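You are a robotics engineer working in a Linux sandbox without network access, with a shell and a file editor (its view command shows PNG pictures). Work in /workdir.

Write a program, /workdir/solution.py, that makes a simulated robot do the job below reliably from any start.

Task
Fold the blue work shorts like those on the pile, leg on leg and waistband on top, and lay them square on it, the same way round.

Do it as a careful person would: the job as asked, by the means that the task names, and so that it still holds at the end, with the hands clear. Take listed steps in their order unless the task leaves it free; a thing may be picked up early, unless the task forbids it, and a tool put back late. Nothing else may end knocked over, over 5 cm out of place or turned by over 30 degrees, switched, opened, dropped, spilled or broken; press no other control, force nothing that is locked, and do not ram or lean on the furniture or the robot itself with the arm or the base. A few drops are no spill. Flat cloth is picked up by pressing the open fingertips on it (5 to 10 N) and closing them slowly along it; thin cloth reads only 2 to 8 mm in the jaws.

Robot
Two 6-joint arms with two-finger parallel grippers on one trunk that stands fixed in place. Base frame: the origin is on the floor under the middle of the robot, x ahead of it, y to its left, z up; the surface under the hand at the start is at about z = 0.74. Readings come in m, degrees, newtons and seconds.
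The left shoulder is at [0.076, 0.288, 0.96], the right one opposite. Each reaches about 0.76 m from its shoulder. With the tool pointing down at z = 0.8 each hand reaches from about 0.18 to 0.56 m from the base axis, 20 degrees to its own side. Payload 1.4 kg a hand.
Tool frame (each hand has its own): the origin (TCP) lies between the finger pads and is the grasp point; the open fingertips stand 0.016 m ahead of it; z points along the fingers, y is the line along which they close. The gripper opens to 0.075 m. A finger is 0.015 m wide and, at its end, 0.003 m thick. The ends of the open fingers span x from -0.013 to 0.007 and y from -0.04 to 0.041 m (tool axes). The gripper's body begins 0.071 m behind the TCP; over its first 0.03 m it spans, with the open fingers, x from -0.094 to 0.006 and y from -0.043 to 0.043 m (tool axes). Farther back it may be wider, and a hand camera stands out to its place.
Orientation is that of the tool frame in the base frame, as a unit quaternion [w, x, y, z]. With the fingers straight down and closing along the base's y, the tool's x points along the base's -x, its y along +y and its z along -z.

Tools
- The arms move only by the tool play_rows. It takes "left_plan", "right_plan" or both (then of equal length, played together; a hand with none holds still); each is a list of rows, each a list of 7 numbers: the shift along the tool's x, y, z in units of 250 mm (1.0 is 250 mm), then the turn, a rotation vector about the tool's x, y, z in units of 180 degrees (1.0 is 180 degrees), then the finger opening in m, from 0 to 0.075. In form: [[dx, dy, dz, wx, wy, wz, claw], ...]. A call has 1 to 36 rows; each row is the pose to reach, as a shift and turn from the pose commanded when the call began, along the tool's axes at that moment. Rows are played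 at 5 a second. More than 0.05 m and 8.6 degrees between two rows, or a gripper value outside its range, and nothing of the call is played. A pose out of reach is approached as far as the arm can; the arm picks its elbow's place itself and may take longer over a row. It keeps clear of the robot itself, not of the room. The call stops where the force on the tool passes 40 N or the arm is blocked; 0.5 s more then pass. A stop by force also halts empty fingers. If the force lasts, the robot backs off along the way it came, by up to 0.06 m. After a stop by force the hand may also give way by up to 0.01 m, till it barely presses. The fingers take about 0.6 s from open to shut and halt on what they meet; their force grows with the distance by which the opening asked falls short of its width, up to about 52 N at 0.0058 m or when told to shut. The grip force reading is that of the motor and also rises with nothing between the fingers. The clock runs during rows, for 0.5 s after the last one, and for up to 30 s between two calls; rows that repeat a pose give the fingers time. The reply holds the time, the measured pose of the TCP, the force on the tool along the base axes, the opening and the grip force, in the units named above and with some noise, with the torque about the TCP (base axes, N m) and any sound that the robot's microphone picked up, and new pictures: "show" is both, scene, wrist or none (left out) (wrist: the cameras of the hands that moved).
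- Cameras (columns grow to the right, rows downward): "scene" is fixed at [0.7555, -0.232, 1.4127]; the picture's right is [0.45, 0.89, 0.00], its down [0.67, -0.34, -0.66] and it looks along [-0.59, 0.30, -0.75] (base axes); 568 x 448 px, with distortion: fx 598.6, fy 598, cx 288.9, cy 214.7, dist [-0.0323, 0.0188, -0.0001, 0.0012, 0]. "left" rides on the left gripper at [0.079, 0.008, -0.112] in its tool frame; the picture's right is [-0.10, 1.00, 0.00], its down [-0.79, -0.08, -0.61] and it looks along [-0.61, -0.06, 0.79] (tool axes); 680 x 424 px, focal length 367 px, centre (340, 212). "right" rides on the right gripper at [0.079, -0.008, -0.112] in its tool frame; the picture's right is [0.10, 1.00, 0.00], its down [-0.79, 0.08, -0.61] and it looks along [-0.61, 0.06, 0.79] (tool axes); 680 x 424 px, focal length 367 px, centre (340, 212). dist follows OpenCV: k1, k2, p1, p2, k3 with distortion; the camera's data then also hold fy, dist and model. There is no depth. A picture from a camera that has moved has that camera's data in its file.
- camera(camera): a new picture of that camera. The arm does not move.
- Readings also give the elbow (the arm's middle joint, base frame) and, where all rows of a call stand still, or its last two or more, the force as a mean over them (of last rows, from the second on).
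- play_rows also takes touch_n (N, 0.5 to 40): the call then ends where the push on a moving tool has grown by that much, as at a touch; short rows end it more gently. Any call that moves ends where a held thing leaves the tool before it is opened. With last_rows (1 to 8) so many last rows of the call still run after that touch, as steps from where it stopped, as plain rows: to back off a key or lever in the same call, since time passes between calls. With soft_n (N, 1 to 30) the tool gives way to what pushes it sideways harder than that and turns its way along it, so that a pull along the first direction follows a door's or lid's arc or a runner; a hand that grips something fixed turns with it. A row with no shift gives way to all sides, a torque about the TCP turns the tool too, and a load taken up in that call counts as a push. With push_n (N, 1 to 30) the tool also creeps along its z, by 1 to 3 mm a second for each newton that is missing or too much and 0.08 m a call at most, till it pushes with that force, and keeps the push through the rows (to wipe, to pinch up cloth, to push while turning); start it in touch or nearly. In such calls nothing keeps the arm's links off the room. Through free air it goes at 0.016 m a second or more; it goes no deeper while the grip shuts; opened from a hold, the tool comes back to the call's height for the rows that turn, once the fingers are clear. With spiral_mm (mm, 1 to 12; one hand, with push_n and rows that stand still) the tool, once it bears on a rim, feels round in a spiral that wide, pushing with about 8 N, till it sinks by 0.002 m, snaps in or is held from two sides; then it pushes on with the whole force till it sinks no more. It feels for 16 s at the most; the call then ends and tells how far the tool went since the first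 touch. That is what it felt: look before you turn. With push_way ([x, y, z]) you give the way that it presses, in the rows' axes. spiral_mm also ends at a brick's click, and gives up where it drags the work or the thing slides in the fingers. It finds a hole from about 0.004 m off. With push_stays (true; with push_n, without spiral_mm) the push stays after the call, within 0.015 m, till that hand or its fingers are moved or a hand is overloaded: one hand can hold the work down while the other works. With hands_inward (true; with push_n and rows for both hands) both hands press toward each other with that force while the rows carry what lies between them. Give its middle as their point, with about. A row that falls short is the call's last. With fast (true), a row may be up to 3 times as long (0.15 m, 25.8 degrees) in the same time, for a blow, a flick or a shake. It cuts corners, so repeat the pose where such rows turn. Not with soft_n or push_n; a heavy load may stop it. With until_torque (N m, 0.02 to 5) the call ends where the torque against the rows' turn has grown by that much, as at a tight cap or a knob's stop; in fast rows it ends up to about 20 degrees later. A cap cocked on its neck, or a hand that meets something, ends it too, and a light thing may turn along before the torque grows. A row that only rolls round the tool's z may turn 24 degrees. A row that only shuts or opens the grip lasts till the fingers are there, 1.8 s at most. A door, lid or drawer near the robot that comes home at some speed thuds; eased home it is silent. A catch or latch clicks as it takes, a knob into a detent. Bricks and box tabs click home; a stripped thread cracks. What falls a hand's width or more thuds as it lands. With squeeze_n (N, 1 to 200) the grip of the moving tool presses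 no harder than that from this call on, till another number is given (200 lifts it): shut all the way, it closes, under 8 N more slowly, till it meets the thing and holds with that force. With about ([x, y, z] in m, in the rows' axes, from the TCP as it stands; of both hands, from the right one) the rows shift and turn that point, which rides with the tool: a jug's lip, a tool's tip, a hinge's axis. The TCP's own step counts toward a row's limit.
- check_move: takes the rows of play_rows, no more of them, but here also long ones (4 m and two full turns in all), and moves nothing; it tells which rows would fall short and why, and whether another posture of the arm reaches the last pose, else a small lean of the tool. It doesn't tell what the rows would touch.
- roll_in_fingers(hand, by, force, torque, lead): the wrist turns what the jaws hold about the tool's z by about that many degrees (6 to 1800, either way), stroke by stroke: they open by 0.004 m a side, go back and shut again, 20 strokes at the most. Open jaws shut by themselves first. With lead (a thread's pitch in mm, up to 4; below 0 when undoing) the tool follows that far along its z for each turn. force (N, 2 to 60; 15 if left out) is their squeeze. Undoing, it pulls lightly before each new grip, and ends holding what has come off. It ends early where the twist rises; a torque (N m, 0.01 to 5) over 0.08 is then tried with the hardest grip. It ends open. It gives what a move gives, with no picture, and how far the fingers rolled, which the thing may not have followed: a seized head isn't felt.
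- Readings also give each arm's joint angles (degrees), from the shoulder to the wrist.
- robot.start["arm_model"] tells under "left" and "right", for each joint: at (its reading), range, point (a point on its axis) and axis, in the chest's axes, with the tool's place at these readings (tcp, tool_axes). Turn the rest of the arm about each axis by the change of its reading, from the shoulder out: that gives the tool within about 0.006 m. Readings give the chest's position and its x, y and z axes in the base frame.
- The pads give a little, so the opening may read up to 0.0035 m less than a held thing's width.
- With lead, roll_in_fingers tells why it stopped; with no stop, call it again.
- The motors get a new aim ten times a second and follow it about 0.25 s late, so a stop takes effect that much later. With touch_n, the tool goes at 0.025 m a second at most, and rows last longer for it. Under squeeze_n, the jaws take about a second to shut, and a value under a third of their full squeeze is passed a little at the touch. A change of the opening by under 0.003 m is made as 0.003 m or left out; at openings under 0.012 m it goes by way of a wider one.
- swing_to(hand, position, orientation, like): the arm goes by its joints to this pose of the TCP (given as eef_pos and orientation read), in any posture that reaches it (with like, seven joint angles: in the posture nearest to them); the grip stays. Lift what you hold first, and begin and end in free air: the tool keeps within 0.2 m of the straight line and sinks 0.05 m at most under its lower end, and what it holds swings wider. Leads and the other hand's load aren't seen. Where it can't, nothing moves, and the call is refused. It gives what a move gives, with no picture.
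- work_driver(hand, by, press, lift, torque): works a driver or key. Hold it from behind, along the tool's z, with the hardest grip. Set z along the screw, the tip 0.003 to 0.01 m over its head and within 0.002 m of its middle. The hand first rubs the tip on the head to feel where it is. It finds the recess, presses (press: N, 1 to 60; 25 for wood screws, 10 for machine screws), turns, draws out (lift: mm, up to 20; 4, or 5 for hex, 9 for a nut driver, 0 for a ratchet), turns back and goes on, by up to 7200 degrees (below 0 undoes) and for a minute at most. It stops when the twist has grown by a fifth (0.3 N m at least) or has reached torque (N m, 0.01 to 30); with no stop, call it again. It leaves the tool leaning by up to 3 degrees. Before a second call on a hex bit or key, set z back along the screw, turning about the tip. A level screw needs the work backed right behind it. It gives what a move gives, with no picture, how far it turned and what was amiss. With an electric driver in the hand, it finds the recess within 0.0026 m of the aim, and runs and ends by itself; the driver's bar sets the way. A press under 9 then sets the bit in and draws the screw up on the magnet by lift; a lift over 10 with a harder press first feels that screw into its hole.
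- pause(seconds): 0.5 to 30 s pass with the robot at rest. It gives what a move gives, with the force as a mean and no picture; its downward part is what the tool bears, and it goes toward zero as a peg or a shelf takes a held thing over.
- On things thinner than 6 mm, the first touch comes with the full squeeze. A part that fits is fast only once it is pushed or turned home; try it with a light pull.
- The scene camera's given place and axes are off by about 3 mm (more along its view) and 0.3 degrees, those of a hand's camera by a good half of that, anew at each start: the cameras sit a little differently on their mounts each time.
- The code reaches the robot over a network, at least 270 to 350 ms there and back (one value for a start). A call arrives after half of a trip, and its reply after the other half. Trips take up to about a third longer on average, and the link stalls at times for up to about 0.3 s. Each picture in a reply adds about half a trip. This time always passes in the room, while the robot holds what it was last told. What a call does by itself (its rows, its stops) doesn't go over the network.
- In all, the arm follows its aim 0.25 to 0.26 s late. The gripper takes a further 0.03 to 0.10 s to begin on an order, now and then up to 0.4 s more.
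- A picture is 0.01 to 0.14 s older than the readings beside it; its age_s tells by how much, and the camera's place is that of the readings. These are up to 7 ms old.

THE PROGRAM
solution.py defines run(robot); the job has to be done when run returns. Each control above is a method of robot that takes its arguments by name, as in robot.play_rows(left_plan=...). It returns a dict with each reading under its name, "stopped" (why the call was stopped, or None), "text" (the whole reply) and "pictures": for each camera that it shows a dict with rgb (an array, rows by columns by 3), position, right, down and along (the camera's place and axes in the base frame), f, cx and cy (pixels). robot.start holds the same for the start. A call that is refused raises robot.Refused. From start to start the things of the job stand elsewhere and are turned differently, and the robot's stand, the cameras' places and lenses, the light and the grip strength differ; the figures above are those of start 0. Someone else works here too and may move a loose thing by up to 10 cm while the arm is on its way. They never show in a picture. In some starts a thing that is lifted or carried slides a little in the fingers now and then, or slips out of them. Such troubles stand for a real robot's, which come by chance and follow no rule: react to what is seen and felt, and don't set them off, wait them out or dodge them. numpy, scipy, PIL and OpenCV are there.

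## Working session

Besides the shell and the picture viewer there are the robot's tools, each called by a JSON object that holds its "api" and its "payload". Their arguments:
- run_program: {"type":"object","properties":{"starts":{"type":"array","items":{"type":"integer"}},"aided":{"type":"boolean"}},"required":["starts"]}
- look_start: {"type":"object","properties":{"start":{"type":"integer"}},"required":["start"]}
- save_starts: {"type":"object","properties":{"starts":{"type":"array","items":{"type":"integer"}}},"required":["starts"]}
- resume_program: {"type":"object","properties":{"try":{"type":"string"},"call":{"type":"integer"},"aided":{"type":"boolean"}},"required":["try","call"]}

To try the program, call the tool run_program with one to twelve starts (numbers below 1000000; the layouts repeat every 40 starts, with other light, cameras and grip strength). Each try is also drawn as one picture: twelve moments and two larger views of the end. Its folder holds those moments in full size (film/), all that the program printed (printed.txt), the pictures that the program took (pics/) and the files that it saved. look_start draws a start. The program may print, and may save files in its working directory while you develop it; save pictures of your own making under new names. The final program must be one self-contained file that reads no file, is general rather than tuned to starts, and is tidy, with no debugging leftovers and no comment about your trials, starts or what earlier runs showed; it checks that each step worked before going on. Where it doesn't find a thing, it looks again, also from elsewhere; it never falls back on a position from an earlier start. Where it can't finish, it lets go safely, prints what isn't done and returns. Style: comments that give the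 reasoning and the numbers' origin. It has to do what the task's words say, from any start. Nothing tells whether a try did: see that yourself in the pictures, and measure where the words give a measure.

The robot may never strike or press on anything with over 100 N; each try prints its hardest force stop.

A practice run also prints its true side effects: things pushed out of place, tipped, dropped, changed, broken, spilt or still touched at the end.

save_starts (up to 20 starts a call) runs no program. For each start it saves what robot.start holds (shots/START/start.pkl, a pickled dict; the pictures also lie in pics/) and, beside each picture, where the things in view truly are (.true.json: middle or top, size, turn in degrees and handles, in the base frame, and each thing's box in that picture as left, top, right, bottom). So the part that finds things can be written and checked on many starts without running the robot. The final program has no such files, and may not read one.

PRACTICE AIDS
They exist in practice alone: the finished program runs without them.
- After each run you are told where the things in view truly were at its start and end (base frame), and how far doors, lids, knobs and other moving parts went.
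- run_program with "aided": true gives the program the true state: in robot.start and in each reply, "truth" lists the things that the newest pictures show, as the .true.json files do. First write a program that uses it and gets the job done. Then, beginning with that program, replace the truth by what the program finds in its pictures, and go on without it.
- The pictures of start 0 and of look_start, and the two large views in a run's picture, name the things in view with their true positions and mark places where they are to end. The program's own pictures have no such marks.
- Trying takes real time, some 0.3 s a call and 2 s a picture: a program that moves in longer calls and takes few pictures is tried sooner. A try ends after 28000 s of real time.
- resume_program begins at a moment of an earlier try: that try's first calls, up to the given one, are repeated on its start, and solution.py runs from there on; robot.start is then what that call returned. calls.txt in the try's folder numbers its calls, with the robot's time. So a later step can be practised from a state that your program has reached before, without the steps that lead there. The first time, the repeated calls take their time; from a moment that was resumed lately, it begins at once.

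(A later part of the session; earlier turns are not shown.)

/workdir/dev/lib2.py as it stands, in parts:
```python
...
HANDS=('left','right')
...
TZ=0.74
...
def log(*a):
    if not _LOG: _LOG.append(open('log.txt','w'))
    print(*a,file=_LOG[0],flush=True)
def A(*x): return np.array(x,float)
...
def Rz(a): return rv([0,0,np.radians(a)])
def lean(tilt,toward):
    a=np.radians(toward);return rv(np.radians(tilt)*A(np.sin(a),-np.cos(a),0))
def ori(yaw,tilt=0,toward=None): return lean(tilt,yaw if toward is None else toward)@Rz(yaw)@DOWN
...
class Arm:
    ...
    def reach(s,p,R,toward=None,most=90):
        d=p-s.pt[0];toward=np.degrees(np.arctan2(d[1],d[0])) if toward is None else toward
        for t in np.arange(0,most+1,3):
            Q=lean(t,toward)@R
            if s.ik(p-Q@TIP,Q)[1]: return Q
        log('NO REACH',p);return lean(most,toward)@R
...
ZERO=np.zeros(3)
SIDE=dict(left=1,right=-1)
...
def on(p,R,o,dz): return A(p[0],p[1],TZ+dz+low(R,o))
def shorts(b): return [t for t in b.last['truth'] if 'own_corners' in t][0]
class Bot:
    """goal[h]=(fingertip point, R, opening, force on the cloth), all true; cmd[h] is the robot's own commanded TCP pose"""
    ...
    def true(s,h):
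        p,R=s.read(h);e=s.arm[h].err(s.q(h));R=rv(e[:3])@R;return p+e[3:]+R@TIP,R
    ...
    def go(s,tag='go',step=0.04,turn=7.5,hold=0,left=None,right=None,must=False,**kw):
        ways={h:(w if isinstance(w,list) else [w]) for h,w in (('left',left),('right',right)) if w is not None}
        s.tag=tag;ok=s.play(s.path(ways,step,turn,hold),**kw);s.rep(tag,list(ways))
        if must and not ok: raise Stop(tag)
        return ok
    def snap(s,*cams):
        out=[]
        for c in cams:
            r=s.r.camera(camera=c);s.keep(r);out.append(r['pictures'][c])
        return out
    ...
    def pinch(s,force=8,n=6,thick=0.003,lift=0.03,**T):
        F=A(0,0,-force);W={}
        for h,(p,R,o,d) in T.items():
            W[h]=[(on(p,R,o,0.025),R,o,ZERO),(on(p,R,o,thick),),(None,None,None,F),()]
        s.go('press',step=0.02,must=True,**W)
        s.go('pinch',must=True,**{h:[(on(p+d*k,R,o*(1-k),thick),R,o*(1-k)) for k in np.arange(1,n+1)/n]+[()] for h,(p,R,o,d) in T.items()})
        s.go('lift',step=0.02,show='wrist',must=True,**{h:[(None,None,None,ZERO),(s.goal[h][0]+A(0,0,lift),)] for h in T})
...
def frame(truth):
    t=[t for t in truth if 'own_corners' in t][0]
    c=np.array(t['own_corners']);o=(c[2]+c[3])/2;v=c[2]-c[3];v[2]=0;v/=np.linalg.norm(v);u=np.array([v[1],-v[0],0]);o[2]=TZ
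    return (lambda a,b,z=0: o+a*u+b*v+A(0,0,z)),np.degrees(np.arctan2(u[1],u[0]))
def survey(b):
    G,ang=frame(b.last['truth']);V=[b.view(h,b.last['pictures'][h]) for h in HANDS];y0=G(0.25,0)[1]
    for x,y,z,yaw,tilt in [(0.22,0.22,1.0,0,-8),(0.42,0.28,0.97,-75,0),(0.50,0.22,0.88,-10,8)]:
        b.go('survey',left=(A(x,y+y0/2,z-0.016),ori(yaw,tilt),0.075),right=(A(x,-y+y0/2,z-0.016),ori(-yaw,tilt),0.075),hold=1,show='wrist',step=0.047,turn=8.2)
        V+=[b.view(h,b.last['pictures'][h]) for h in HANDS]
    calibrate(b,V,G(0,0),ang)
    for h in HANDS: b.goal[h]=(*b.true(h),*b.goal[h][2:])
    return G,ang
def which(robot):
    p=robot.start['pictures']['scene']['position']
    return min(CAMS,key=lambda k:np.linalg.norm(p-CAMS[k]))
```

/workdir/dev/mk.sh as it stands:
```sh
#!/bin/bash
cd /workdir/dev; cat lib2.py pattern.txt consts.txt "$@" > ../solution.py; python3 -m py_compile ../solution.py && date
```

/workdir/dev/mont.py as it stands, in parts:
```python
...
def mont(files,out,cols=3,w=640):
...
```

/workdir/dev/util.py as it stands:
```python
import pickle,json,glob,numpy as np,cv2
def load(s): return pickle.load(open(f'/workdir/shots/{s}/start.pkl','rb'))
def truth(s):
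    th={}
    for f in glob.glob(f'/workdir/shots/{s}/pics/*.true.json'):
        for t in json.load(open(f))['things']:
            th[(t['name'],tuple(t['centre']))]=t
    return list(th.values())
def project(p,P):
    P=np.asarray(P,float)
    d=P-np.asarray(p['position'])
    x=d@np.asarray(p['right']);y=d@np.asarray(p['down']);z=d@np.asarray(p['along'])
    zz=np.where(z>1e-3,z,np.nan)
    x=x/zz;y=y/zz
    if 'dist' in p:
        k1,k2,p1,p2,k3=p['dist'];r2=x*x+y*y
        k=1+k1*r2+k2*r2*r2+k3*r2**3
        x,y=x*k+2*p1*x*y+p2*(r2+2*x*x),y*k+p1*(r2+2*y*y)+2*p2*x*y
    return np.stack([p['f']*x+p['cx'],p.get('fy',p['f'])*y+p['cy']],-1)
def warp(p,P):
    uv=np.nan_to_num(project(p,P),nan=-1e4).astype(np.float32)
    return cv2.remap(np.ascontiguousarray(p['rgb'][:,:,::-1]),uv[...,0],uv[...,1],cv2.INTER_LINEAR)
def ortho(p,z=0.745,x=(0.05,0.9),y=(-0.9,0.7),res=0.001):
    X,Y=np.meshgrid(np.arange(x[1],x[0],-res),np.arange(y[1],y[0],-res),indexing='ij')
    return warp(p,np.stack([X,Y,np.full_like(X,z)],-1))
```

```bash
cd /workdir/dev; cat > h1.py <<'E'
def Gat(o,ang): 
    Q=Rz(ang);return lambda u,v,z=0: A(o[0],o[1],TZ+z)+Q@A(u,v,0)
def azim(b,h,p): d=p-b.arm[h].pt[0];return np.degrees(np.arctan2(d[1],d[0]))
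def Uv(a): return Rz(a)@A(1,0,0)
def slide(b,G,ang,o,ang2,pts,f=(7,5),op=0.05,tag='slide',extra=0.012,step=0.025):
    n=4;W={h:[] for h in HANDS};mid=np.mean(pts,0);c0=G(*mid);c1=Gat(o,ang2)(*mid)
    for k in np.arange(n+1)/n:
        Q=Rz(ang+(ang2-ang)*k)
        for h,uv in zip(HANDS,pts):
            p=c0+(c1-c0)*k+Q@A(*(uv-mid),0)+A(0,extra*k*(h=='left'),0);a=azim(b,h,p)
            W[h].append((p,b.arm[h].reach(p+A(0,0,0.03),ori(a))))
    b.go('overS',must=True,**{h:[(on(*w[0],op,0.05),w[0][1],op)] for h,w in W.items()})
    P={}
    for (h,w),ff in zip(W.items(),f):
        d=w[-1][0]-w[0][0];d/=np.linalg.norm(d);F=A(0,0,-ff)
        P[h]=[(on(*w[0],op,0.02),),(on(*w[0],op,0.004),),(None,None,None,F)]+[(on(p,R,op,0.004),R,op,F+0.3*ff*d) for p,R in w]+[(None,None,None,F),(None,None,None,ZERO),(on(*w[-1],op,0.05),)]
    b.go(tag,step=step,must=True,**P)
PARK=dict(left=(A(0.3,0.42,0.95),ori(-75,3),0.075),right=(A(0.3,-0.3,0.95),ori(60,3),0.075))
def fold_corner(b,G,ang,inset=0.02,op=0.04,hgt=0.7,over=0.015):
    h='left';other='right';arm=b.arm[h]
    R=ori(ang,-20);p=G(0.022,0.196-inset)
    b.go('over',**{h:(on(p,R,op,0.05),R,op),other:PARK[other]},must=True)
    b.pinch(**{h:(p,R,op,G(0,-op/2)-G(0,0))})
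    r=0.196-inset-op/2-0.005
    W=[G(0.022,r*np.cos(a)-over*a/np.pi,0.014+hgt*r*np.sin(a)) for a in np.radians([30,60,90,120,150,180])]
    b.go('fold',step=0.03,**{h:[(p,arm.reach(p,R,-90)) for p in W]},must=True)
    p=b.goal[h][0];v=G(0,1)-G(0,0);R=arm.reach(p-0.05*v+A(0,0,0.05),R,-90)
    b.go('rel',step=0.025,must=True,**{h:[(p-0.012*v,None,0.03),(),(p-0.05*v+A(0,0,0.004),R),(p-0.05*v+A(0,0,0.07),)]})
def fold_hem(b,G,ang,taut=0.9,op=0.04,du=0.025,anchor=0,over=0.01,yaw=0):
    c=np.array(shorts(b)['own_corners']);d=c[1]-c[2];a=np.degrees(np.arctan2(d[1],d[0]))-13.6
    p=c[1]+Rz(a)@A(-du,-0.008-op/2,0);R=ori(a);arm=b.arm['left']
    b.go('overH',left=[(A(0.3,0.3,0.88),ori(20,0)),(on(p,R,op,0.05),R,op)],must=True,show='wrist')
    b.pinch(left=(p,R,op,ZERO),thick=0.002)
    if anchor:
        Ra=ori(45,15,60);q=G(0.025,-0.16)
        b.go('anchor',right=[(on(q,Ra,0.02,0.06),Ra,0.02),(on(q,Ra,0.02,0.008),),(None,None,None,A(0,0,-5))],must=True)
    s=b.goal['left'][0].copy();e=G(0.48-du,-0.316+0.008+op/2-over,0.014);top=G(0.27,-0.03,0.31*taut);s[2]=e[2];W=[]
    m=(s+e)/2
    for k in np.arange(1,9)/8:
        p=m+(s-m)*np.cos(k*np.pi)+(top-m)*np.sin(k*np.pi);W.append((p,arm.reach(p,ori(a+(ang+yaw-a)*min(1,1.3*k)))))
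    b.go('hem',step=0.035,left=W,must=True,show='scene')
    v=G(0,1)-G(0,0);q=e-0.03*v+A(-0.012,0,0.004);R=arm.reach(q,ori(ang+yaw))
    b.go('relH',step=0.025,left=[(e-0.008*v,None,0.03),(),(q,R),(q+A(-0.03,0.02,0.07),)])
    if anchor: b.go('unanchor',right=[(None,None,None,ZERO),(b.goal['right'][0]+A(0,-0.02,0.08),)])
def look(b,tag,x=0.42,y=0.04):
    b.go(tag,left=(A(x,y+0.28,0.95),ori(-75,3),0.075),right=(A(x,y-0.3,0.95),ori(75,3),0.075),show='both',step=0.047,turn=8.2)
E
cat > e7.py <<'E'
def hem4(b,G,ang,op=0.075,force=8,u=0.45):
    P={'left':G(u,-0.05-op/2),'right':G(u,-0.295+op/2)};R={h:b.arm[h].reach(P[h]+A(0,0,0.04),ori(ang),ang) for h in HANDS}
    b.go('over2',must=True,**{h:(on(P[h],R[h],op,0.05),R[h],op) for h in HANDS})
    b.pinch(force=force,n=8,thick=0.005,lift=0.05,**{h:(P[h],R[h],op,ZERO) for h in HANDS})
    r=u-0.274;W={h:[] for h in HANDS}
    for a in np.radians([45,75,105,135,160,180]):
        for h in HANDS:
            p=P[h]+Uv(ang)*(r*np.cos(a)-r)+A(0,0,0.022+0.85*r*np.sin(a));W[h].append((p,b.arm[h].reach(p,ori(ang,-10),ang)))
    b.go('f2a',step=0.03,show='both',must=True,**{h:w[:2] for h,w in W.items()})
    b.go('f2b',step=0.03,must=True,**{h:w[2:] for h,w in W.items()})
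    b.go('rel2',step=0.02,**{h:[(None,None,0.04),(),(b.goal[h][0]+A(-0.04,0,0.005),),(b.goal[h][0]+A(-0.04,0.02*SIDE[h],0.08),)] for h in HANDS})
def band4(b,G,ang,op=0.075,force=16,u=0.03,yaw=0):
    P={'left':G(u,-0.042 if yaw==0 else -0.025),'right':G(u,-0.155 if yaw==0 else -0.17)}
    R={h:ori(ang,-20) if yaw==0 else ori(ang+s*yaw,-15) for h,s in SIDE.items()}
    if yaw==0:
        del P['left'];P['right']=G(u,-0.12)
    b.go('over2',must=True,**{h:(on(P[h],R[h],op,0.06),R[h],op) for h in P})
    b.pinch(force=force,n=8,thick=0.006,lift=0.05,**{h:(P[h],R[h],op,ZERO) for h in P})
    r=0.274-u;W={h:[] for h in P}
    for a in np.radians([45,75,105,135,160,180]):
        for h in P:
            p=P[h]+Uv(ang)*(r-r*np.cos(a))+A(0,0,0.022+0.8*r*np.sin(a));W[h].append((p,b.arm[h].reach(p,R[h],ang)))
    b.go('f2a',step=0.03,show='both',must=True,**{h:w[:2] for h,w in W.items()})
    b.go('f2b',step=0.03,must=True,**{h:w[2:] for h,w in W.items()})
    b.go('rel2',step=0.02,**{h:[(None,None,0.04),(),(b.goal[h][0]+A(-0.02,0.02*SIDE[h],0.08),)] for h in P})
def mid4(b,G,ang,op=0.075,force=20):
    p=G(0.27,-0.14);R=ori(ang+90);R=b.arm['right'].reach(p+A(0,0,0.04),R,ang+90)
    b.go('over2',must=True,right=(on(p,R,op,0.06),R,op))
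    b.pinch(force=force,n=8,thick=0.005,lift=0.05,right=(p,R,op,ZERO))
    q=p+A(0,0,0.28);b.go('f2a',right=(q,b.arm['right'].reach(q,R)),show='both');b.snap('left')
    b.go('f2b',step=0.03,right=[(p+A(-0.04,0,0.15),),(p+A(-0.17,0,0.03),R)])
    b.go('rel2',right=[(None,None,0.05),(),(p+A(-0.19,0,0.1),)])
def run(robot):
    k=which(robot);b=Bot(robot);G,ang=survey(b)
    S,H,T,K={0:((7,5),dict(),hem4,dict()),3:((8,6),dict(anchor=1),hem4,dict(force=16)),5:((6,4),dict(taut=0.75),hem4,dict(force=24)),
      6:((7,5),dict(anchor=1,taut=0.97),hem4,dict(force=16,op=0.05)),7:((9,7),dict(taut=0.6),band4,dict()),11:((7,5),dict(anchor=1,yaw=-25),band4,dict(force=24)),
      13:((7,7),dict(yaw=-25),band4,dict(force=20,u=0.045,yaw=75)),2:((7,5),dict(taut=0.8,over=0.02,anchor=1),mid4,dict())}[k]
    try:
        slide(b,G,ang,(0.185,0.19),0,[(0.27,0.19),(0.29,-0.12)],S);G,ang=frame(b.last['truth']);log('at',G(0,0),ang,shorts(b)['own_corners'])
        look(b,'slid',0.42,0.19)
        fold_corner(b,G,ang);fold_hem(b,G,ang,**H)
        look(b,'half')
        T(b,G,ang,**K);look(b,'end')
    except Stop as e: log('stopped',e)
E
./mk.sh h1.py e7.py
```

```text
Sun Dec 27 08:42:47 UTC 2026
```

{"api": "run_program", "payload": {"starts": [0,3,5,6,7,11,13,2], "aided": true}}

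```text
start 0: the program ran to its end; ended at 91 s after 27 calls; force stops 0; side effects: none; picture: runs/010_start0/film.png
truly, at the start (base frame, m): blue work shorts middle [0.476, -0.05, 0.743], its own corners (two of the hem, then the upper outer ends) [[0.735, -0.35, 0.746], [0.691, 0.283, 0.746], [0.221, 0.131, 0.747], [0.249, -0.261, 0.751]], the middle of its top edge [0.235, -0.067, 0.742], 100% lying open; folded blue shorts middle [0.446, -0.565, 0.764], turned -101.0 degrees; folded blue shorts middle [0.431, -0.554, 0.748], turned -104.0 degrees
truly, at the end (base frame, m): blue work shorts middle [0.361, 0.003, 0.756], its own corners (two of the hem, then the upper outer ends) [[0.486, 0.134, 0.755], [0.374, -0.115, 0.772], [0.278, -0.057, 0.769], [0.249, -0.058, 0.748]], the middle of its top edge [0.253, 0.13, 0.756], 26% lying open; folded blue shorts middle [0.446, -0.565, 0.764], turned -101.0 degrees; folded blue shorts middle [0.431, -0.554, 0.748], turned -104.0 degrees

start 3: the program ran to its end; ended at 52 s after 17 calls; force stops 0; side effects: work shorts is still touched; picture: runs/010_start3/film.png
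truly, at the start (base frame, m): blue work shorts middle [0.426, -0.1, 0.743], its own corners (two of the hem, then the upper outer ends) [[0.685, -0.4, 0.746], [0.641, 0.233, 0.746], [0.171, 0.081, 0.747], [0.199, -0.311, 0.751]], the middle of its top edge [0.185, -0.117, 0.742], 100% lying open; folded blue shorts middle [0.398, -0.614, 0.764], turned -81.0 degrees; folded blue shorts middle [0.381, -0.613, 0.748], turned -84.0 degrees
truly, at the end (base frame, m): blue work shorts middle [0.401, 0.102, 0.747], its own corners (two of the hem, then the upper outer ends) [[0.703, -0.087, 0.743], [0.385, 0.399, 0.76], [0.232, -0.037, 0.764], [0.213, -0.057, 0.749]], the middle of its top edge [0.184, 0.13, 0.75], 70% lying open

start 5: the program ran to its end; ended at 74 s after 21 calls; force stops 0; side effects: work shorts is still touched; picture: runs/010_start5/film.png
truly, at the start (base frame, m): blue work shorts middle [0.426, -0.05, 0.743], its own corners (two of the hem, then the upper outer ends) [[0.685, -0.35, 0.746], [0.641, 0.283, 0.746], [0.171, 0.131, 0.747], [0.199, -0.261, 0.751]], the middle of its top edge [0.185, -0.067, 0.742], 100% lying open; folded blue shorts middle [0.382, -0.572, 0.764], turned -75.0 degrees; folded blue shorts middle [0.363, -0.568, 0.748], turned -77.0 degrees
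truly, at the end (base frame, m): blue work shorts middle [0.492, 0.012, 0.746], its own corners (two of the hem, then the upper outer ends) [[0.747, -0.119, 0.742], [0.731, -0.072, 0.779], [0.282, -0.062, 0.769], [0.255, -0.073, 0.749]], the middle of its top edge [0.24, 0.113, 0.758], 49% lying open

start 6: the program ran to its end; ended at 56 s after 17 calls; force stops 0; side effects: work shorts is still touched; picture: runs/010_start6/film.png
truly, at the start (base frame, m): blue work shorts middle [0.426, 0.0, 0.743], its own corners (two of the hem, then the upper outer ends) [[0.685, -0.3, 0.746], [0.641, 0.333, 0.746], [0.171, 0.181, 0.747], [0.199, -0.211, 0.751]], the middle of its top edge [0.185, -0.017, 0.742], 100% lying open; folded blue shorts middle [0.388, -0.521, 0.764], turned -95.0 degrees; folded blue shorts middle [0.369, -0.514, 0.748], turned -98.0 degrees
truly, at the end (base frame, m): blue work shorts middle [0.403, 0.105, 0.746], its own corners (two of the hem, then the upper outer ends) [[0.69, -0.108, 0.743], [0.393, 0.412, 0.759], [0.224, -0.021, 0.762], [0.204, -0.041, 0.749]], the middle of its top edge [0.187, 0.146, 0.752], 72% lying open

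start 7: the program ran to its end; ended at 85 s after 25 calls; force stops 0; side effects: work shorts is still touched; picture: runs/010_start7/film.png
truly, at the start (base frame, m): blue work shorts middle [0.426, 0.0, 0.743], its own corners (two of the hem, then the upper outer ends) [[0.685, -0.3, 0.746], [0.641, 0.333, 0.746], [0.171, 0.181, 0.747], [0.199, -0.211, 0.751]], the middle of its top edge [0.185, -0.017, 0.742], 100% lying open; folded blue shorts middle [0.412, -0.501, 0.764], turned -89.0 degrees; folded blue shorts middle [0.392, -0.504, 0.748], turned -91.0 degrees
truly, at the end (base frame, m): blue work shorts middle [0.655, 0.037, 0.785], its own corners (two of the hem, then the upper outer ends) [[0.676, -0.135, 0.742], [0.676, -0.105, 0.765], [0.688, 0.079, 0.795], [0.709, 0.087, 0.781]], the middle of its top edge [0.715, 0.109, 0.788], 17% lying open

start 11: the program ran to its end; ended at 49 s after 17 calls; force stops 0; side effects: work shorts is still touched; picture: runs/010_start11/film.png
truly, at the start (base frame, m): blue work shorts middle [0.426, 0.05, 0.743], its own corners (two of the hem, then the upper outer ends) [[0.685, -0.25, 0.746], [0.641, 0.383, 0.746], [0.171, 0.231, 0.747], [0.199, -0.161, 0.751]], the middle of its top edge [0.185, 0.033, 0.742], 100% lying open; folded blue shorts middle [0.333, -0.494, 0.764], turned -89.0 degrees; folded blue shorts middle [0.313, -0.497, 0.748], turned -92.0 degrees
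truly, at the end (base frame, m): blue work shorts middle [0.397, 0.112, 0.746], its own corners (two of the hem, then the upper outer ends) [[0.68, -0.118, 0.743], [0.395, 0.427, 0.767], [0.205, 0.005, 0.763], [0.198, -0.035, 0.749]], the middle of its top edge [0.181, 0.154, 0.745], 73% lying open

start 13: the program ran to its end; ended at 73 s after 21 calls; force stops 0; side effects: work shorts is still touched; picture: runs/010_start13/film.png
truly, at the start (base frame, m): blue work shorts middle [0.426, 0.0, 0.743], its own corners (two of the hem, then the upper outer ends) [[0.685, -0.3, 0.746], [0.641, 0.333, 0.746], [0.171, 0.181, 0.747], [0.199, -0.211, 0.751]], the middle of its top edge [0.185, -0.017, 0.742], 100% lying open; folded blue shorts middle [0.4, -0.506, 0.764], turned -89.0 degrees; folded blue shorts middle [0.38, -0.509, 0.748], turned -92.0 degrees
truly, at the end (base frame, m): blue work shorts middle [0.462, 0.02, 0.747], its own corners (two of the hem, then the upper outer ends) [[0.701, -0.144, 0.743], [0.708, -0.078, 0.751], [0.245, -0.024, 0.77], [0.222, -0.038, 0.745]], the middle of its top edge [0.228, 0.153, 0.753], 50% lying open

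start 2: the program ran to its end; ended at 51 s after 17 calls; force stops 0; side effects: work shorts is still touched; picture: runs/010_start2/film.png
truly, at the start (base frame, m): blue work shorts middle [0.426, 0.0, 0.743], its own corners (two of the hem, then the upper outer ends) [[0.685, -0.3, 0.746], [0.641, 0.333, 0.746], [0.171, 0.181, 0.747], [0.199, -0.211, 0.751]], the middle of its top edge [0.185, -0.017, 0.742], 100% lying open; folded blue shorts middle [0.376, -0.523, 0.764], turned -94.0 degrees; folded blue shorts middle [0.356, -0.518, 0.748], turned -97.0 degrees
truly, at the end (base frame, m): blue work shorts middle [0.396, 0.109, 0.747], its own corners (two of the hem, then the upper outer ends) [[0.685, -0.105, 0.743], [0.372, 0.4, 0.764], [0.22, -0.026, 0.77], [0.198, -0.037, 0.749]], the middle of its top edge [0.18, 0.15, 0.753], 71% lying open
```

```bash
cd /workdir/runs; for s in 0 3 5 7 13; do echo "== $s"; grep -E "^at|STOP|stopped|lift|NO REACH|\] hem " 010_start$s/log.txt | cut -c1-220; done; cd ../dev; python3 ov.py 010 0,5,7,13 4 0.12,0.82,-0.25,0.55,0.0021 slid half
```

```text
== 0
at [0.199 0.144 0.74 ] 7.3057595333108285 [[0.708, -0.088, 0.743], [0.639, 0.503, 0.742], [0.174, 0.339, 0.745], [0.224, -0.051, 0.75]]
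[28.3|118] lift |l [203 304 773] e[ 2 2 -3] r1 F[ 0 1 -1] g7.2 q[ -4 21 136 41 87 4]
[46.3|233] lift |l [388 379 768] e[-1 -2 -4] r0 F[-1 0 -2] g3.8 q[-19 33 108 38 88 40]
[53.5|301] hem |l [692 -93 767] e[ 4 1 13] r1 F[-5 3 4] g3.4 q[ 29 85 37 -10 85 40]
[77.3|416] lift |l [653 112 789] e[ -4 -3 -11] r1 F[-2 0 -2] g3.4 q[ 20 69 39 38 103 24] |r [675 -56 789] e[ -4 -2 -13] r1 F[ 0 1 -1] g3.8 q[ 24 71 42 25 103 13]
== 3
at [0.193 0.139 0.74 ] 7.7193869553909025 [[0.703, -0.087, 0.743], [0.629, 0.501, 0.742], [0.166, 0.334, 0.745], [0.219, -0.057, 0.75]]
[30.1|126] lift |l [193 298 774] e[ 0 2 -3] r1 F[ 0 0 -3] g6.9 q[ -3 19 139 39 87 2]
[48.4|243] lift |l [376 375 768] e[-1 -1 -4] r1 F[ 0 0 -2] g3.8 q[-19 31 111 36 88 38]
STOP  ["right hand out of reach, approached as far as the arm can: row 11 (row 11: the arm would meet the robot's body; short by 0.016 m and 0.0 degrees)"]
stopped anchor
== 5
at [0.193 0.144 0.74 ] 7.143050902764208 [[0.699, -0.098, 0.743], [0.634, 0.503, 0.742], [0.168, 0.339, 0.745], [0.217, -0.052, 0.75]]
[28.6|115] lift |l [197 302 772] e[ 2 1 -4] r1 F[-2 1 -1] g6.2 q[ -4 20 138 39 87 3]
[52.7|278] lift |l [374 375 768] e[-1 -3 -4] r1 F[ 0 0 -1] g3.5 q[-19 31 112 36 88 40]
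[59.7|330] hem |l [685 -98 767] e[ 4 -2 13] r1 F[-8 4 3] g3.1 q[29 84 36 -6 85 38]
STOP stopped in row 9 (right hand): the arm was blocked; the commanded pose is now the measured ['right hand out of reach, approached as far as the arm can: row 8 (row 8: the arm is stretched; short by 0.022 m and 3.0 de
stopped press
== 7
at [0.194 0.159 0.74 ] 5.233861647216433 [[0.686, -0.107, 0.744], [0.639, 0.505, 0.742], [0.176, 0.355, 0.745], [0.212, -0.038, 0.75]]
[28.9|114] lift |l [203 317 773] e[ 1 2 -4] r1 F[ 0 1 -2] g6.2 q[ -7 22 135 45 88 -2]
[52.4|273] lift |l [389 385 769] e[-1 -2 -3] r1 F[ 0 -1 -1] g2.1 q[-20 35 105 42 87 37]
[59.0|315] hem |l [679 -95 767] e[ 5 1 13] r1 F[-6 3 2] g2.1 q[29 83 40 -4 86 36]
[76.4|386] lift |r [236 40 793] e[ 1 -2 -6] r0 F[ 2 1 -2] g9.4 q[51 53 74 69 75 44]
NO REACH [0.706 0.085 0.829]
NO REACH [0.721 0.086 0.762]
STOP  ['right hand out of reach, approached as far as the arm can: row 14 (row 14: the arm is stretched; short by 0.023 m and 2.0 degrees)']
stopped f2b
== 13
at [0.192 0.157 0.74 ] 4.944575129854611 [[0.687, -0.105, 0.743], [0.645, 0.499, 0.742], [0.175, 0.353, 0.745], [0.209, -0.04, 0.75]]
[28.6|118] lift |l [202 317 773] e[ 1 3 -4] r1 F[ 0 0 -1] g6.3 q[ -5 22 136 40 90 -3]
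[51.3|288] lift |l [379 375 769] e[-2 0 -3] r0 F[ 1 -1 -1] g6.1 q[-18 32 110 37 90 36]
[59.2|344] hem |l [ 677 -103 775] e[ 6 -2 21] r2 F[-3 3 5] g2.7 q[33 82 39 -7 89 10]
STOP  ["left hand out of reach, approached as far as the arm can: row 7 (row 7: the arm would meet the robot's body; short by 0.005 m and 1.0 degrees)"]
stopped press
```

View /workdir/pics/m.jpg

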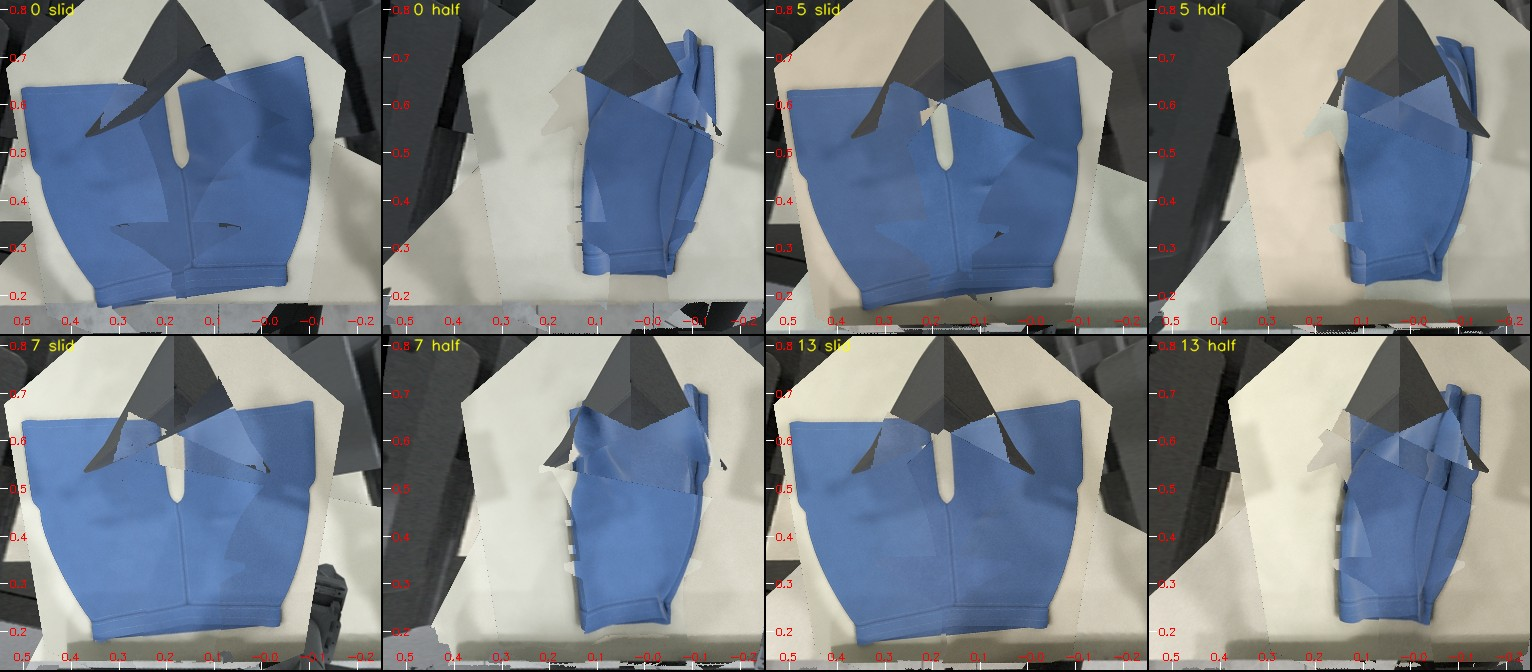

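```bash
cd /workdir/dev; python3 - <<'E'
import glob,mont
fs=[]
for s in (0,7):
    d=f'/workdir/runs/010_start{s}'
    fs+=sorted(glob.glob(d+'/s???_hem_s.pkl'))+sorted(glob.glob(d+'/s???_half_s.pkl'))+sorted(glob.glob(d+'/s???_lift_?.pkl'))[2:]+sorted(glob.glob(d+'/s???_f2a_?.pkl'))+sorted(glob.glob(d+'/s???_end_s.pkl'))
print(len(fs));mont.mont(fs,'/workdir/pics/m.jpg',4,420)
E
```

```text
13
```

View /workdir/pics/m.jpg

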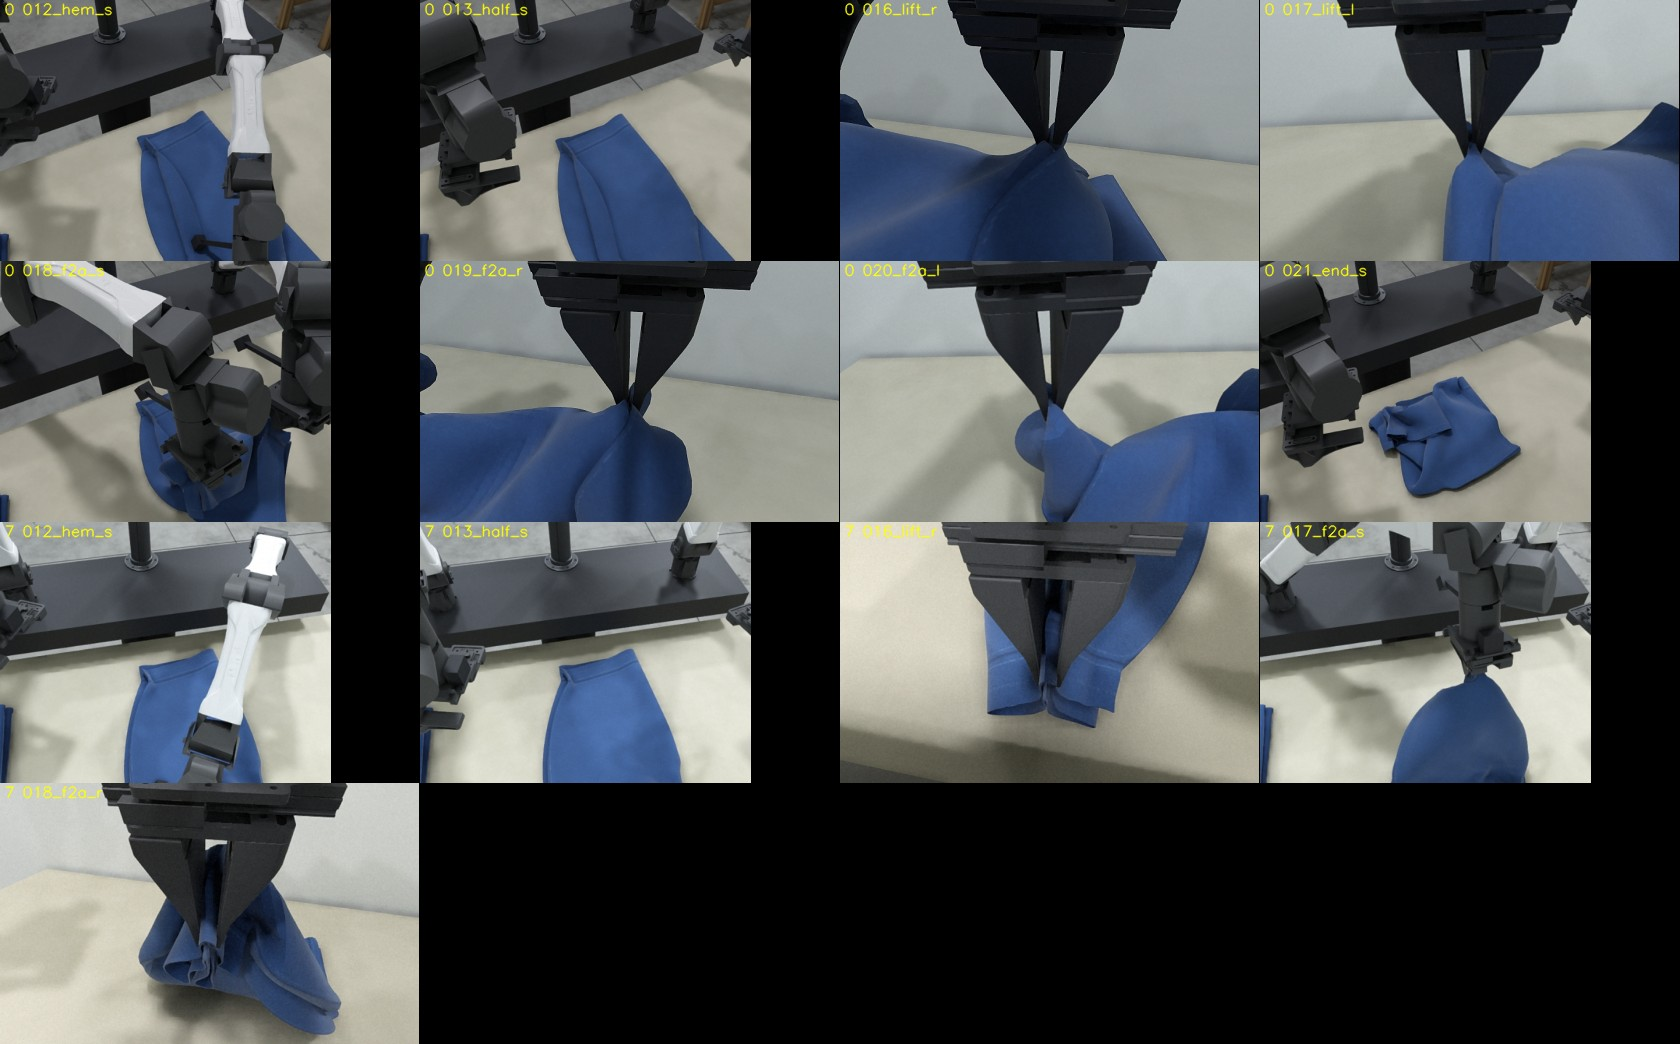

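```bash
cd /workdir/dev; python3 - <<'E'
import json,glob,pickle
P={}
for s in range(40):
    T={}
    for f in glob.glob(f'/workdir/shots/{s}/pics/*.true.json'):
        t=json.load(open(f));t=t if isinstance(t,list) else t.get('things',t)
        for a in t:
            if 'own_corners' not in a and a['centre'][2]>0.76: T=a
    if T: P[s]=(T['centre'][0],T['centre'][1],T['yaw'])
print(P)
open('piles.txt','w').write('PILES='+repr(P)+'\n')
E
cat >> h1.py <<'E'
def state(b,tag,G=None):
    t=shorts(b);c=np.array(t['own_corners']+[t['neck']])
    if G is not None:
        o=G(0,0);c=(c-o)@np.array([G(1,0)-o,G(0,1)-o,[0,0,1]]).T
    log('S',tag,' '.join(n+'('+' '.join(f'{v*1000:.0f}' for v in p)+')' for n,p in zip(['HR','HL','WL','WR','N'],c)),'top',t['top_z'],'mid',t['centre'])
def push(b,h,p,q,f=8,op=0.05,turn=0,tag='push',yaw=None):
    a=azim(b,h,(p+q)/2) if yaw is None else yaw-turn/2;F=A(0,0,-f);d=(q-p)/np.linalg.norm(q-p);W=[]
    for k in np.arange(4)/3:
        x=p+(q-p)*k;y=a+turn*k;R=b.arm[h].reach(x+Uv(y)*0.01+A(0,0,0.02),ori(y),y);W.append((on(x,R,op,0.008),R,op,F+0.3*f*d))
    b.go('overP',must=True,**{h:(W[0][0]+A(0,0,0.06),W[0][1],op)})
    b.go(tag,step=0.025,must=True,**{h:[W[0][:1],(None,None,None,F)]+W+[(None,None,None,F),(None,None,None,ZERO),(W[-1][0]+A(0,0,0.06),)]})
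def bandframe(b):
    t=shorts(b);c=np.array(t['own_corners']);n=np.array(t['neck']);d=c[0]-c[3];a=np.degrees(np.arctan2(d[1],d[0]))+14
    o=c[3]+Rz(a)@A(0,0.196,0);return Gat(o,a),a
def fold2(b,G,ang,op=0.06,force=16,near=0.006,back=0.19,hgt=0.2,two=0,v=-0.11,more=0.0):
    u=Uv(ang);s0=near+op
    P={'left':G(near+op/2,v)} if not two else {'left':G(near+op/2,-0.035),'right':G(near+op/2,-0.165)}
    R={h:ori(ang-90*SIDE[h],-22*two) for h in P}
    b.go('over2',must=True,**{h:[(on(P[h],R[h],op,0.07),R[h],op)] for h in P})
    b.pinch(force=force,n=8,thick=0.006,lift=0.04,**{h:(P[h],R[h],op,u*op/2) for h in P})
    ub=(back-G(0,v)[0])/u[0]
    V={h:(P[h]-G(0,0))@Uv(ang+90) for h in P}
    def W(L): return {h:[(G(a,V[h],z),b.arm[h].reach(G(a,V[h],z),lean(t,ang)@R[h],ang)) for a,z,t in L] for h in P}
    b.go('f2a',step=0.03,must=True,hold=1,show='scene',**W([(s0+0.02,hgt*0.7,0),(min(s0,ub+0.05),hgt,0),(ub,hgt,0)]));state(b,'up',G)
    uh=(np.array(shorts(b)['own_corners'][0])-G(0,0))@u;ut=uh+0.068-s0+more
    b.go('f2b',step=0.03,must=True,show='both',**W([(ut-0.2,hgt*0.97,0),(ut-0.1,hgt*0.8,-5),(ut-0.03,hgt*0.45,-10),(ut,0.03,-15)]))
    w=W([(ut+0.01,0.028,-10),(ut+s0+0.01,0.024,0),(ut+s0+0.01,0.09,0)])
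    b.go('rel2',step=0.02,must=True,**{h:[(*w[h][0],0.035),(),w[h][1],w[h][2]] for h in P})
def packet(b,ang):
    t=shorts(b);c=np.array(t['own_corners']);u=Uv(ang);ly=(0.456-(c[3]-c[0])@u)/2
    return Gat(c[0]-ly*u+Uv(ang+90)*0.03,ang)
def pile(b):
    x,y,a=b.pile;return Gat((x,y),a+90),a+90
def drag_side(b,ang,op=0.075,force=16,lift=0.1,ug=0.09):
    K=packet(b,ang);P,ap=pile(b);arm=b.arm['right'];v=Uv(ang+90)
    p=K(ug,-0.012+op/2);R=arm.reach(p+A(0,0,0.03),ori(ang),ang)
    b.go('over3',must=True,right=(on(p,R,op,0.08),R,op))
    b.pinch(force=force,n=8,thick=0.008,lift=0.03,right=(p,R,op,v*op/2))
    ue=-0.127+ug;ve=-0.112-0.012+op;s=b.goal['right'][0]
    L=[(P(ue,0.27,lift*0.8),ap),(P(ue,0.17,lift+0.01),ap),(P(ue,0.1,lift),ap)]
    b.go('drag1',step=0.03,must=True,show='both',right=[(p,arm.reach(p,ori(a))) for p,a in L])
    L=[(P(ue,0.05,0.07),ap),(P(ue,ve,0.05),ap)]
    b.go('drag2',step=0.03,must=True,show='both',right=[(p,arm.reach(p,ori(a))) for p,a in L])
    b.go('rel3',step=0.02,right=[(P(ue,ve-0.01,0.05),None,0.035),(),(P(ue,ve-op,0.05),),(P(ue,ve-op,0.12),)])
def drag_corner(b,ang,op=0.06,force=12,head=54,lift=0.075):
    K=packet(b,ang);P,ap=pile(b);arm=b.arm['right'];d=Uv(ap+head);end=P(-0.127,-0.112);K2=Gat(end+0.42*d,ap)
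    push(b,'right',K(0.1,0.13),K2(0.1,0.13),f=10,op=0.07,turn=ap-ang,tag='slide2');state(b,'slide2',P)
    K=packet(b,ap);p=K(0.005+op/2,0.03);R=arm.reach(p+A(0,0,0.03),ori(ap+90),ap)
    b.go('over3',must=True,right=(on(p,R,op,0.08),R,op),show='both')
    b.pinch(force=force,n=8,thick=0.012,lift=0.03,right=(p,R,op,Uv(ap)*op/2))
    e=P(-0.127+0.005+op,-0.112+0.03);s=b.goal['right'][0]
    L=[s-0.03*d+A(0,0,0.03),e+0.27*d+A(0,0,lift),e+0.18*d+A(0,0,lift)]
    b.go('drag1',step=0.03,must=True,show='both',right=[(p,arm.reach(p,ori(ap+90))) for p in L])
    b.go('drag2',step=0.03,must=True,show='both',right=[(p,arm.reach(p,ori(ap+70))) for p in [e+A(0,0,0.052)]])
    u=Uv(ap);b.go('rel3',step=0.02,right=[(e-0.01*u+A(0,0,0.052),None,0.035),(),(e-0.04*u+A(0,0,0.06),),(e-0.04*u+A(0,0,0.13),)])
def final(b):
    P,ap=pile(b);b.go('end',right=(P(-0.03,0.02,0.24),ori(ap,-10),0.075),show='both');state(b,'end',P)
E
cat > e8.py <<'E'
def run(robot):
    k=which(robot);b=Bot(robot);G,ang=survey(b);b.pile=PILES[k]
    pa,pb,pc=[(0.25,0.2),(0.2,-0.12)],[(0.33,0.2),(0.15,-0.12)],[(0.2,0.19),(0.27,-0.14)]
    S,H,F,T={0:(pa,dict(taut=0.55),dict(),drag_side),3:(pb,dict(taut=0.45),dict(op=0.05,force=20),drag_corner),5:(pc,dict(taut=0.55,du=0.035),dict(op=0.075),drag_corner),
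      6:(pa,dict(taut=0.35),dict(two=1),drag_side),7:(pb,dict(taut=0.55),dict(back=0.27),drag_corner),11:(pc,dict(taut=0.55,yaw=-20),dict(two=1,op=0.05,force=18),drag_corner),
      13:(pa,dict(taut=0.45),dict(op=0.04,force=20),drag_side),2:(pb,dict(taut=0.65,du=0.035),dict(near=0.015,force=20,v=-0.125),drag_side)}[k]
    try:
        slide(b,G,ang,(0.185,0.175),ang,S,(9,8));state(b,'slid',Gat((0.185,0.175),ang));G,ang=frame(b.last['truth'])
        fold_corner(b,G,ang,back=0.012);state(b,'W',G);fold_hem(b,G,ang,**H);state(b,'H',G)
        look(b,'half');G,ang=bandframe(b)
        push(b,'left',G(0.3,-0.13),G(0.3,-0.13)+Uv(ang)*max(0.01,0.255-G(0,-0.1)[0]));state(b,'pushed',G);G,ang=bandframe(b)
        fold2(b,G,ang,**F);look(b,'packet');state(b,'packet',G)
        T(b,ang);final(b)
    except Stop as e: log('stopped',e)
E
sed -i 's/def fold_corner(b,G,ang,inset=0.02,op=0.04,hgt=0.7,over=0.015):/def fold_corner(b,G,ang,inset=0.02,op=0.04,hgt=0.7,over=0.015,back=0):/; s/W=\[G(0.022,r\*np.cos(a)-over/W=[G(0.022-back*a\/np.pi,r*np.cos(a)-over/' h1.py
sed -i 's/e=G(0.48-du,-0.316+0.008+op\/2-over,0.014)/e=c[0]+Rz(ang)@A(-du-0.008,0.008+op\/2-over,0);e[2]=TZ+0.014/' h1.py; ./mk.sh piles.txt h1.py e8.py
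```

```text
{0: (0.446, -0.565, -101.0), 1: (0.381, -0.431, -101.0), 2: (0.376, -0.523, -94.0), 3: (0.398, -0.614, -81.0), 4: (0.372, -0.513, -93.0), 5: (0.382, -0.572, -75.0), 6: (0.388, -0.521, -95.0), 7: (0.412, -0.501, -89.0), 8: (0.441, -0.465, -77.0), 9: (0.402, -0.512, -90.0), 10: (0.395, -0.617, -88.0), 11: (0.333, -0.494, -89.0), 13: (0.4, -0.506, -89.0), 14: (0.452, -0.412, -73.0), 21: (0.425, -0.629, -88.0), 23: (0.407, -0.531, -91.0), 24: (0.39, -0.56, -107.0), 26: (0.401, -0.494, -97.0), 29: (0.417, -0.55, -81.0), 30: (0.401, -0.491, -96.0), 31: (0.366, -0.589, -93.0), 32: (0.403, -0.397, -91.0), 33: (0.336, -0.47, -88.0), 34: (0.425, -0.456, -86.0), 39: (0.434, -0.422, -80.0)}
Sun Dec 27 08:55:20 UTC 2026
```

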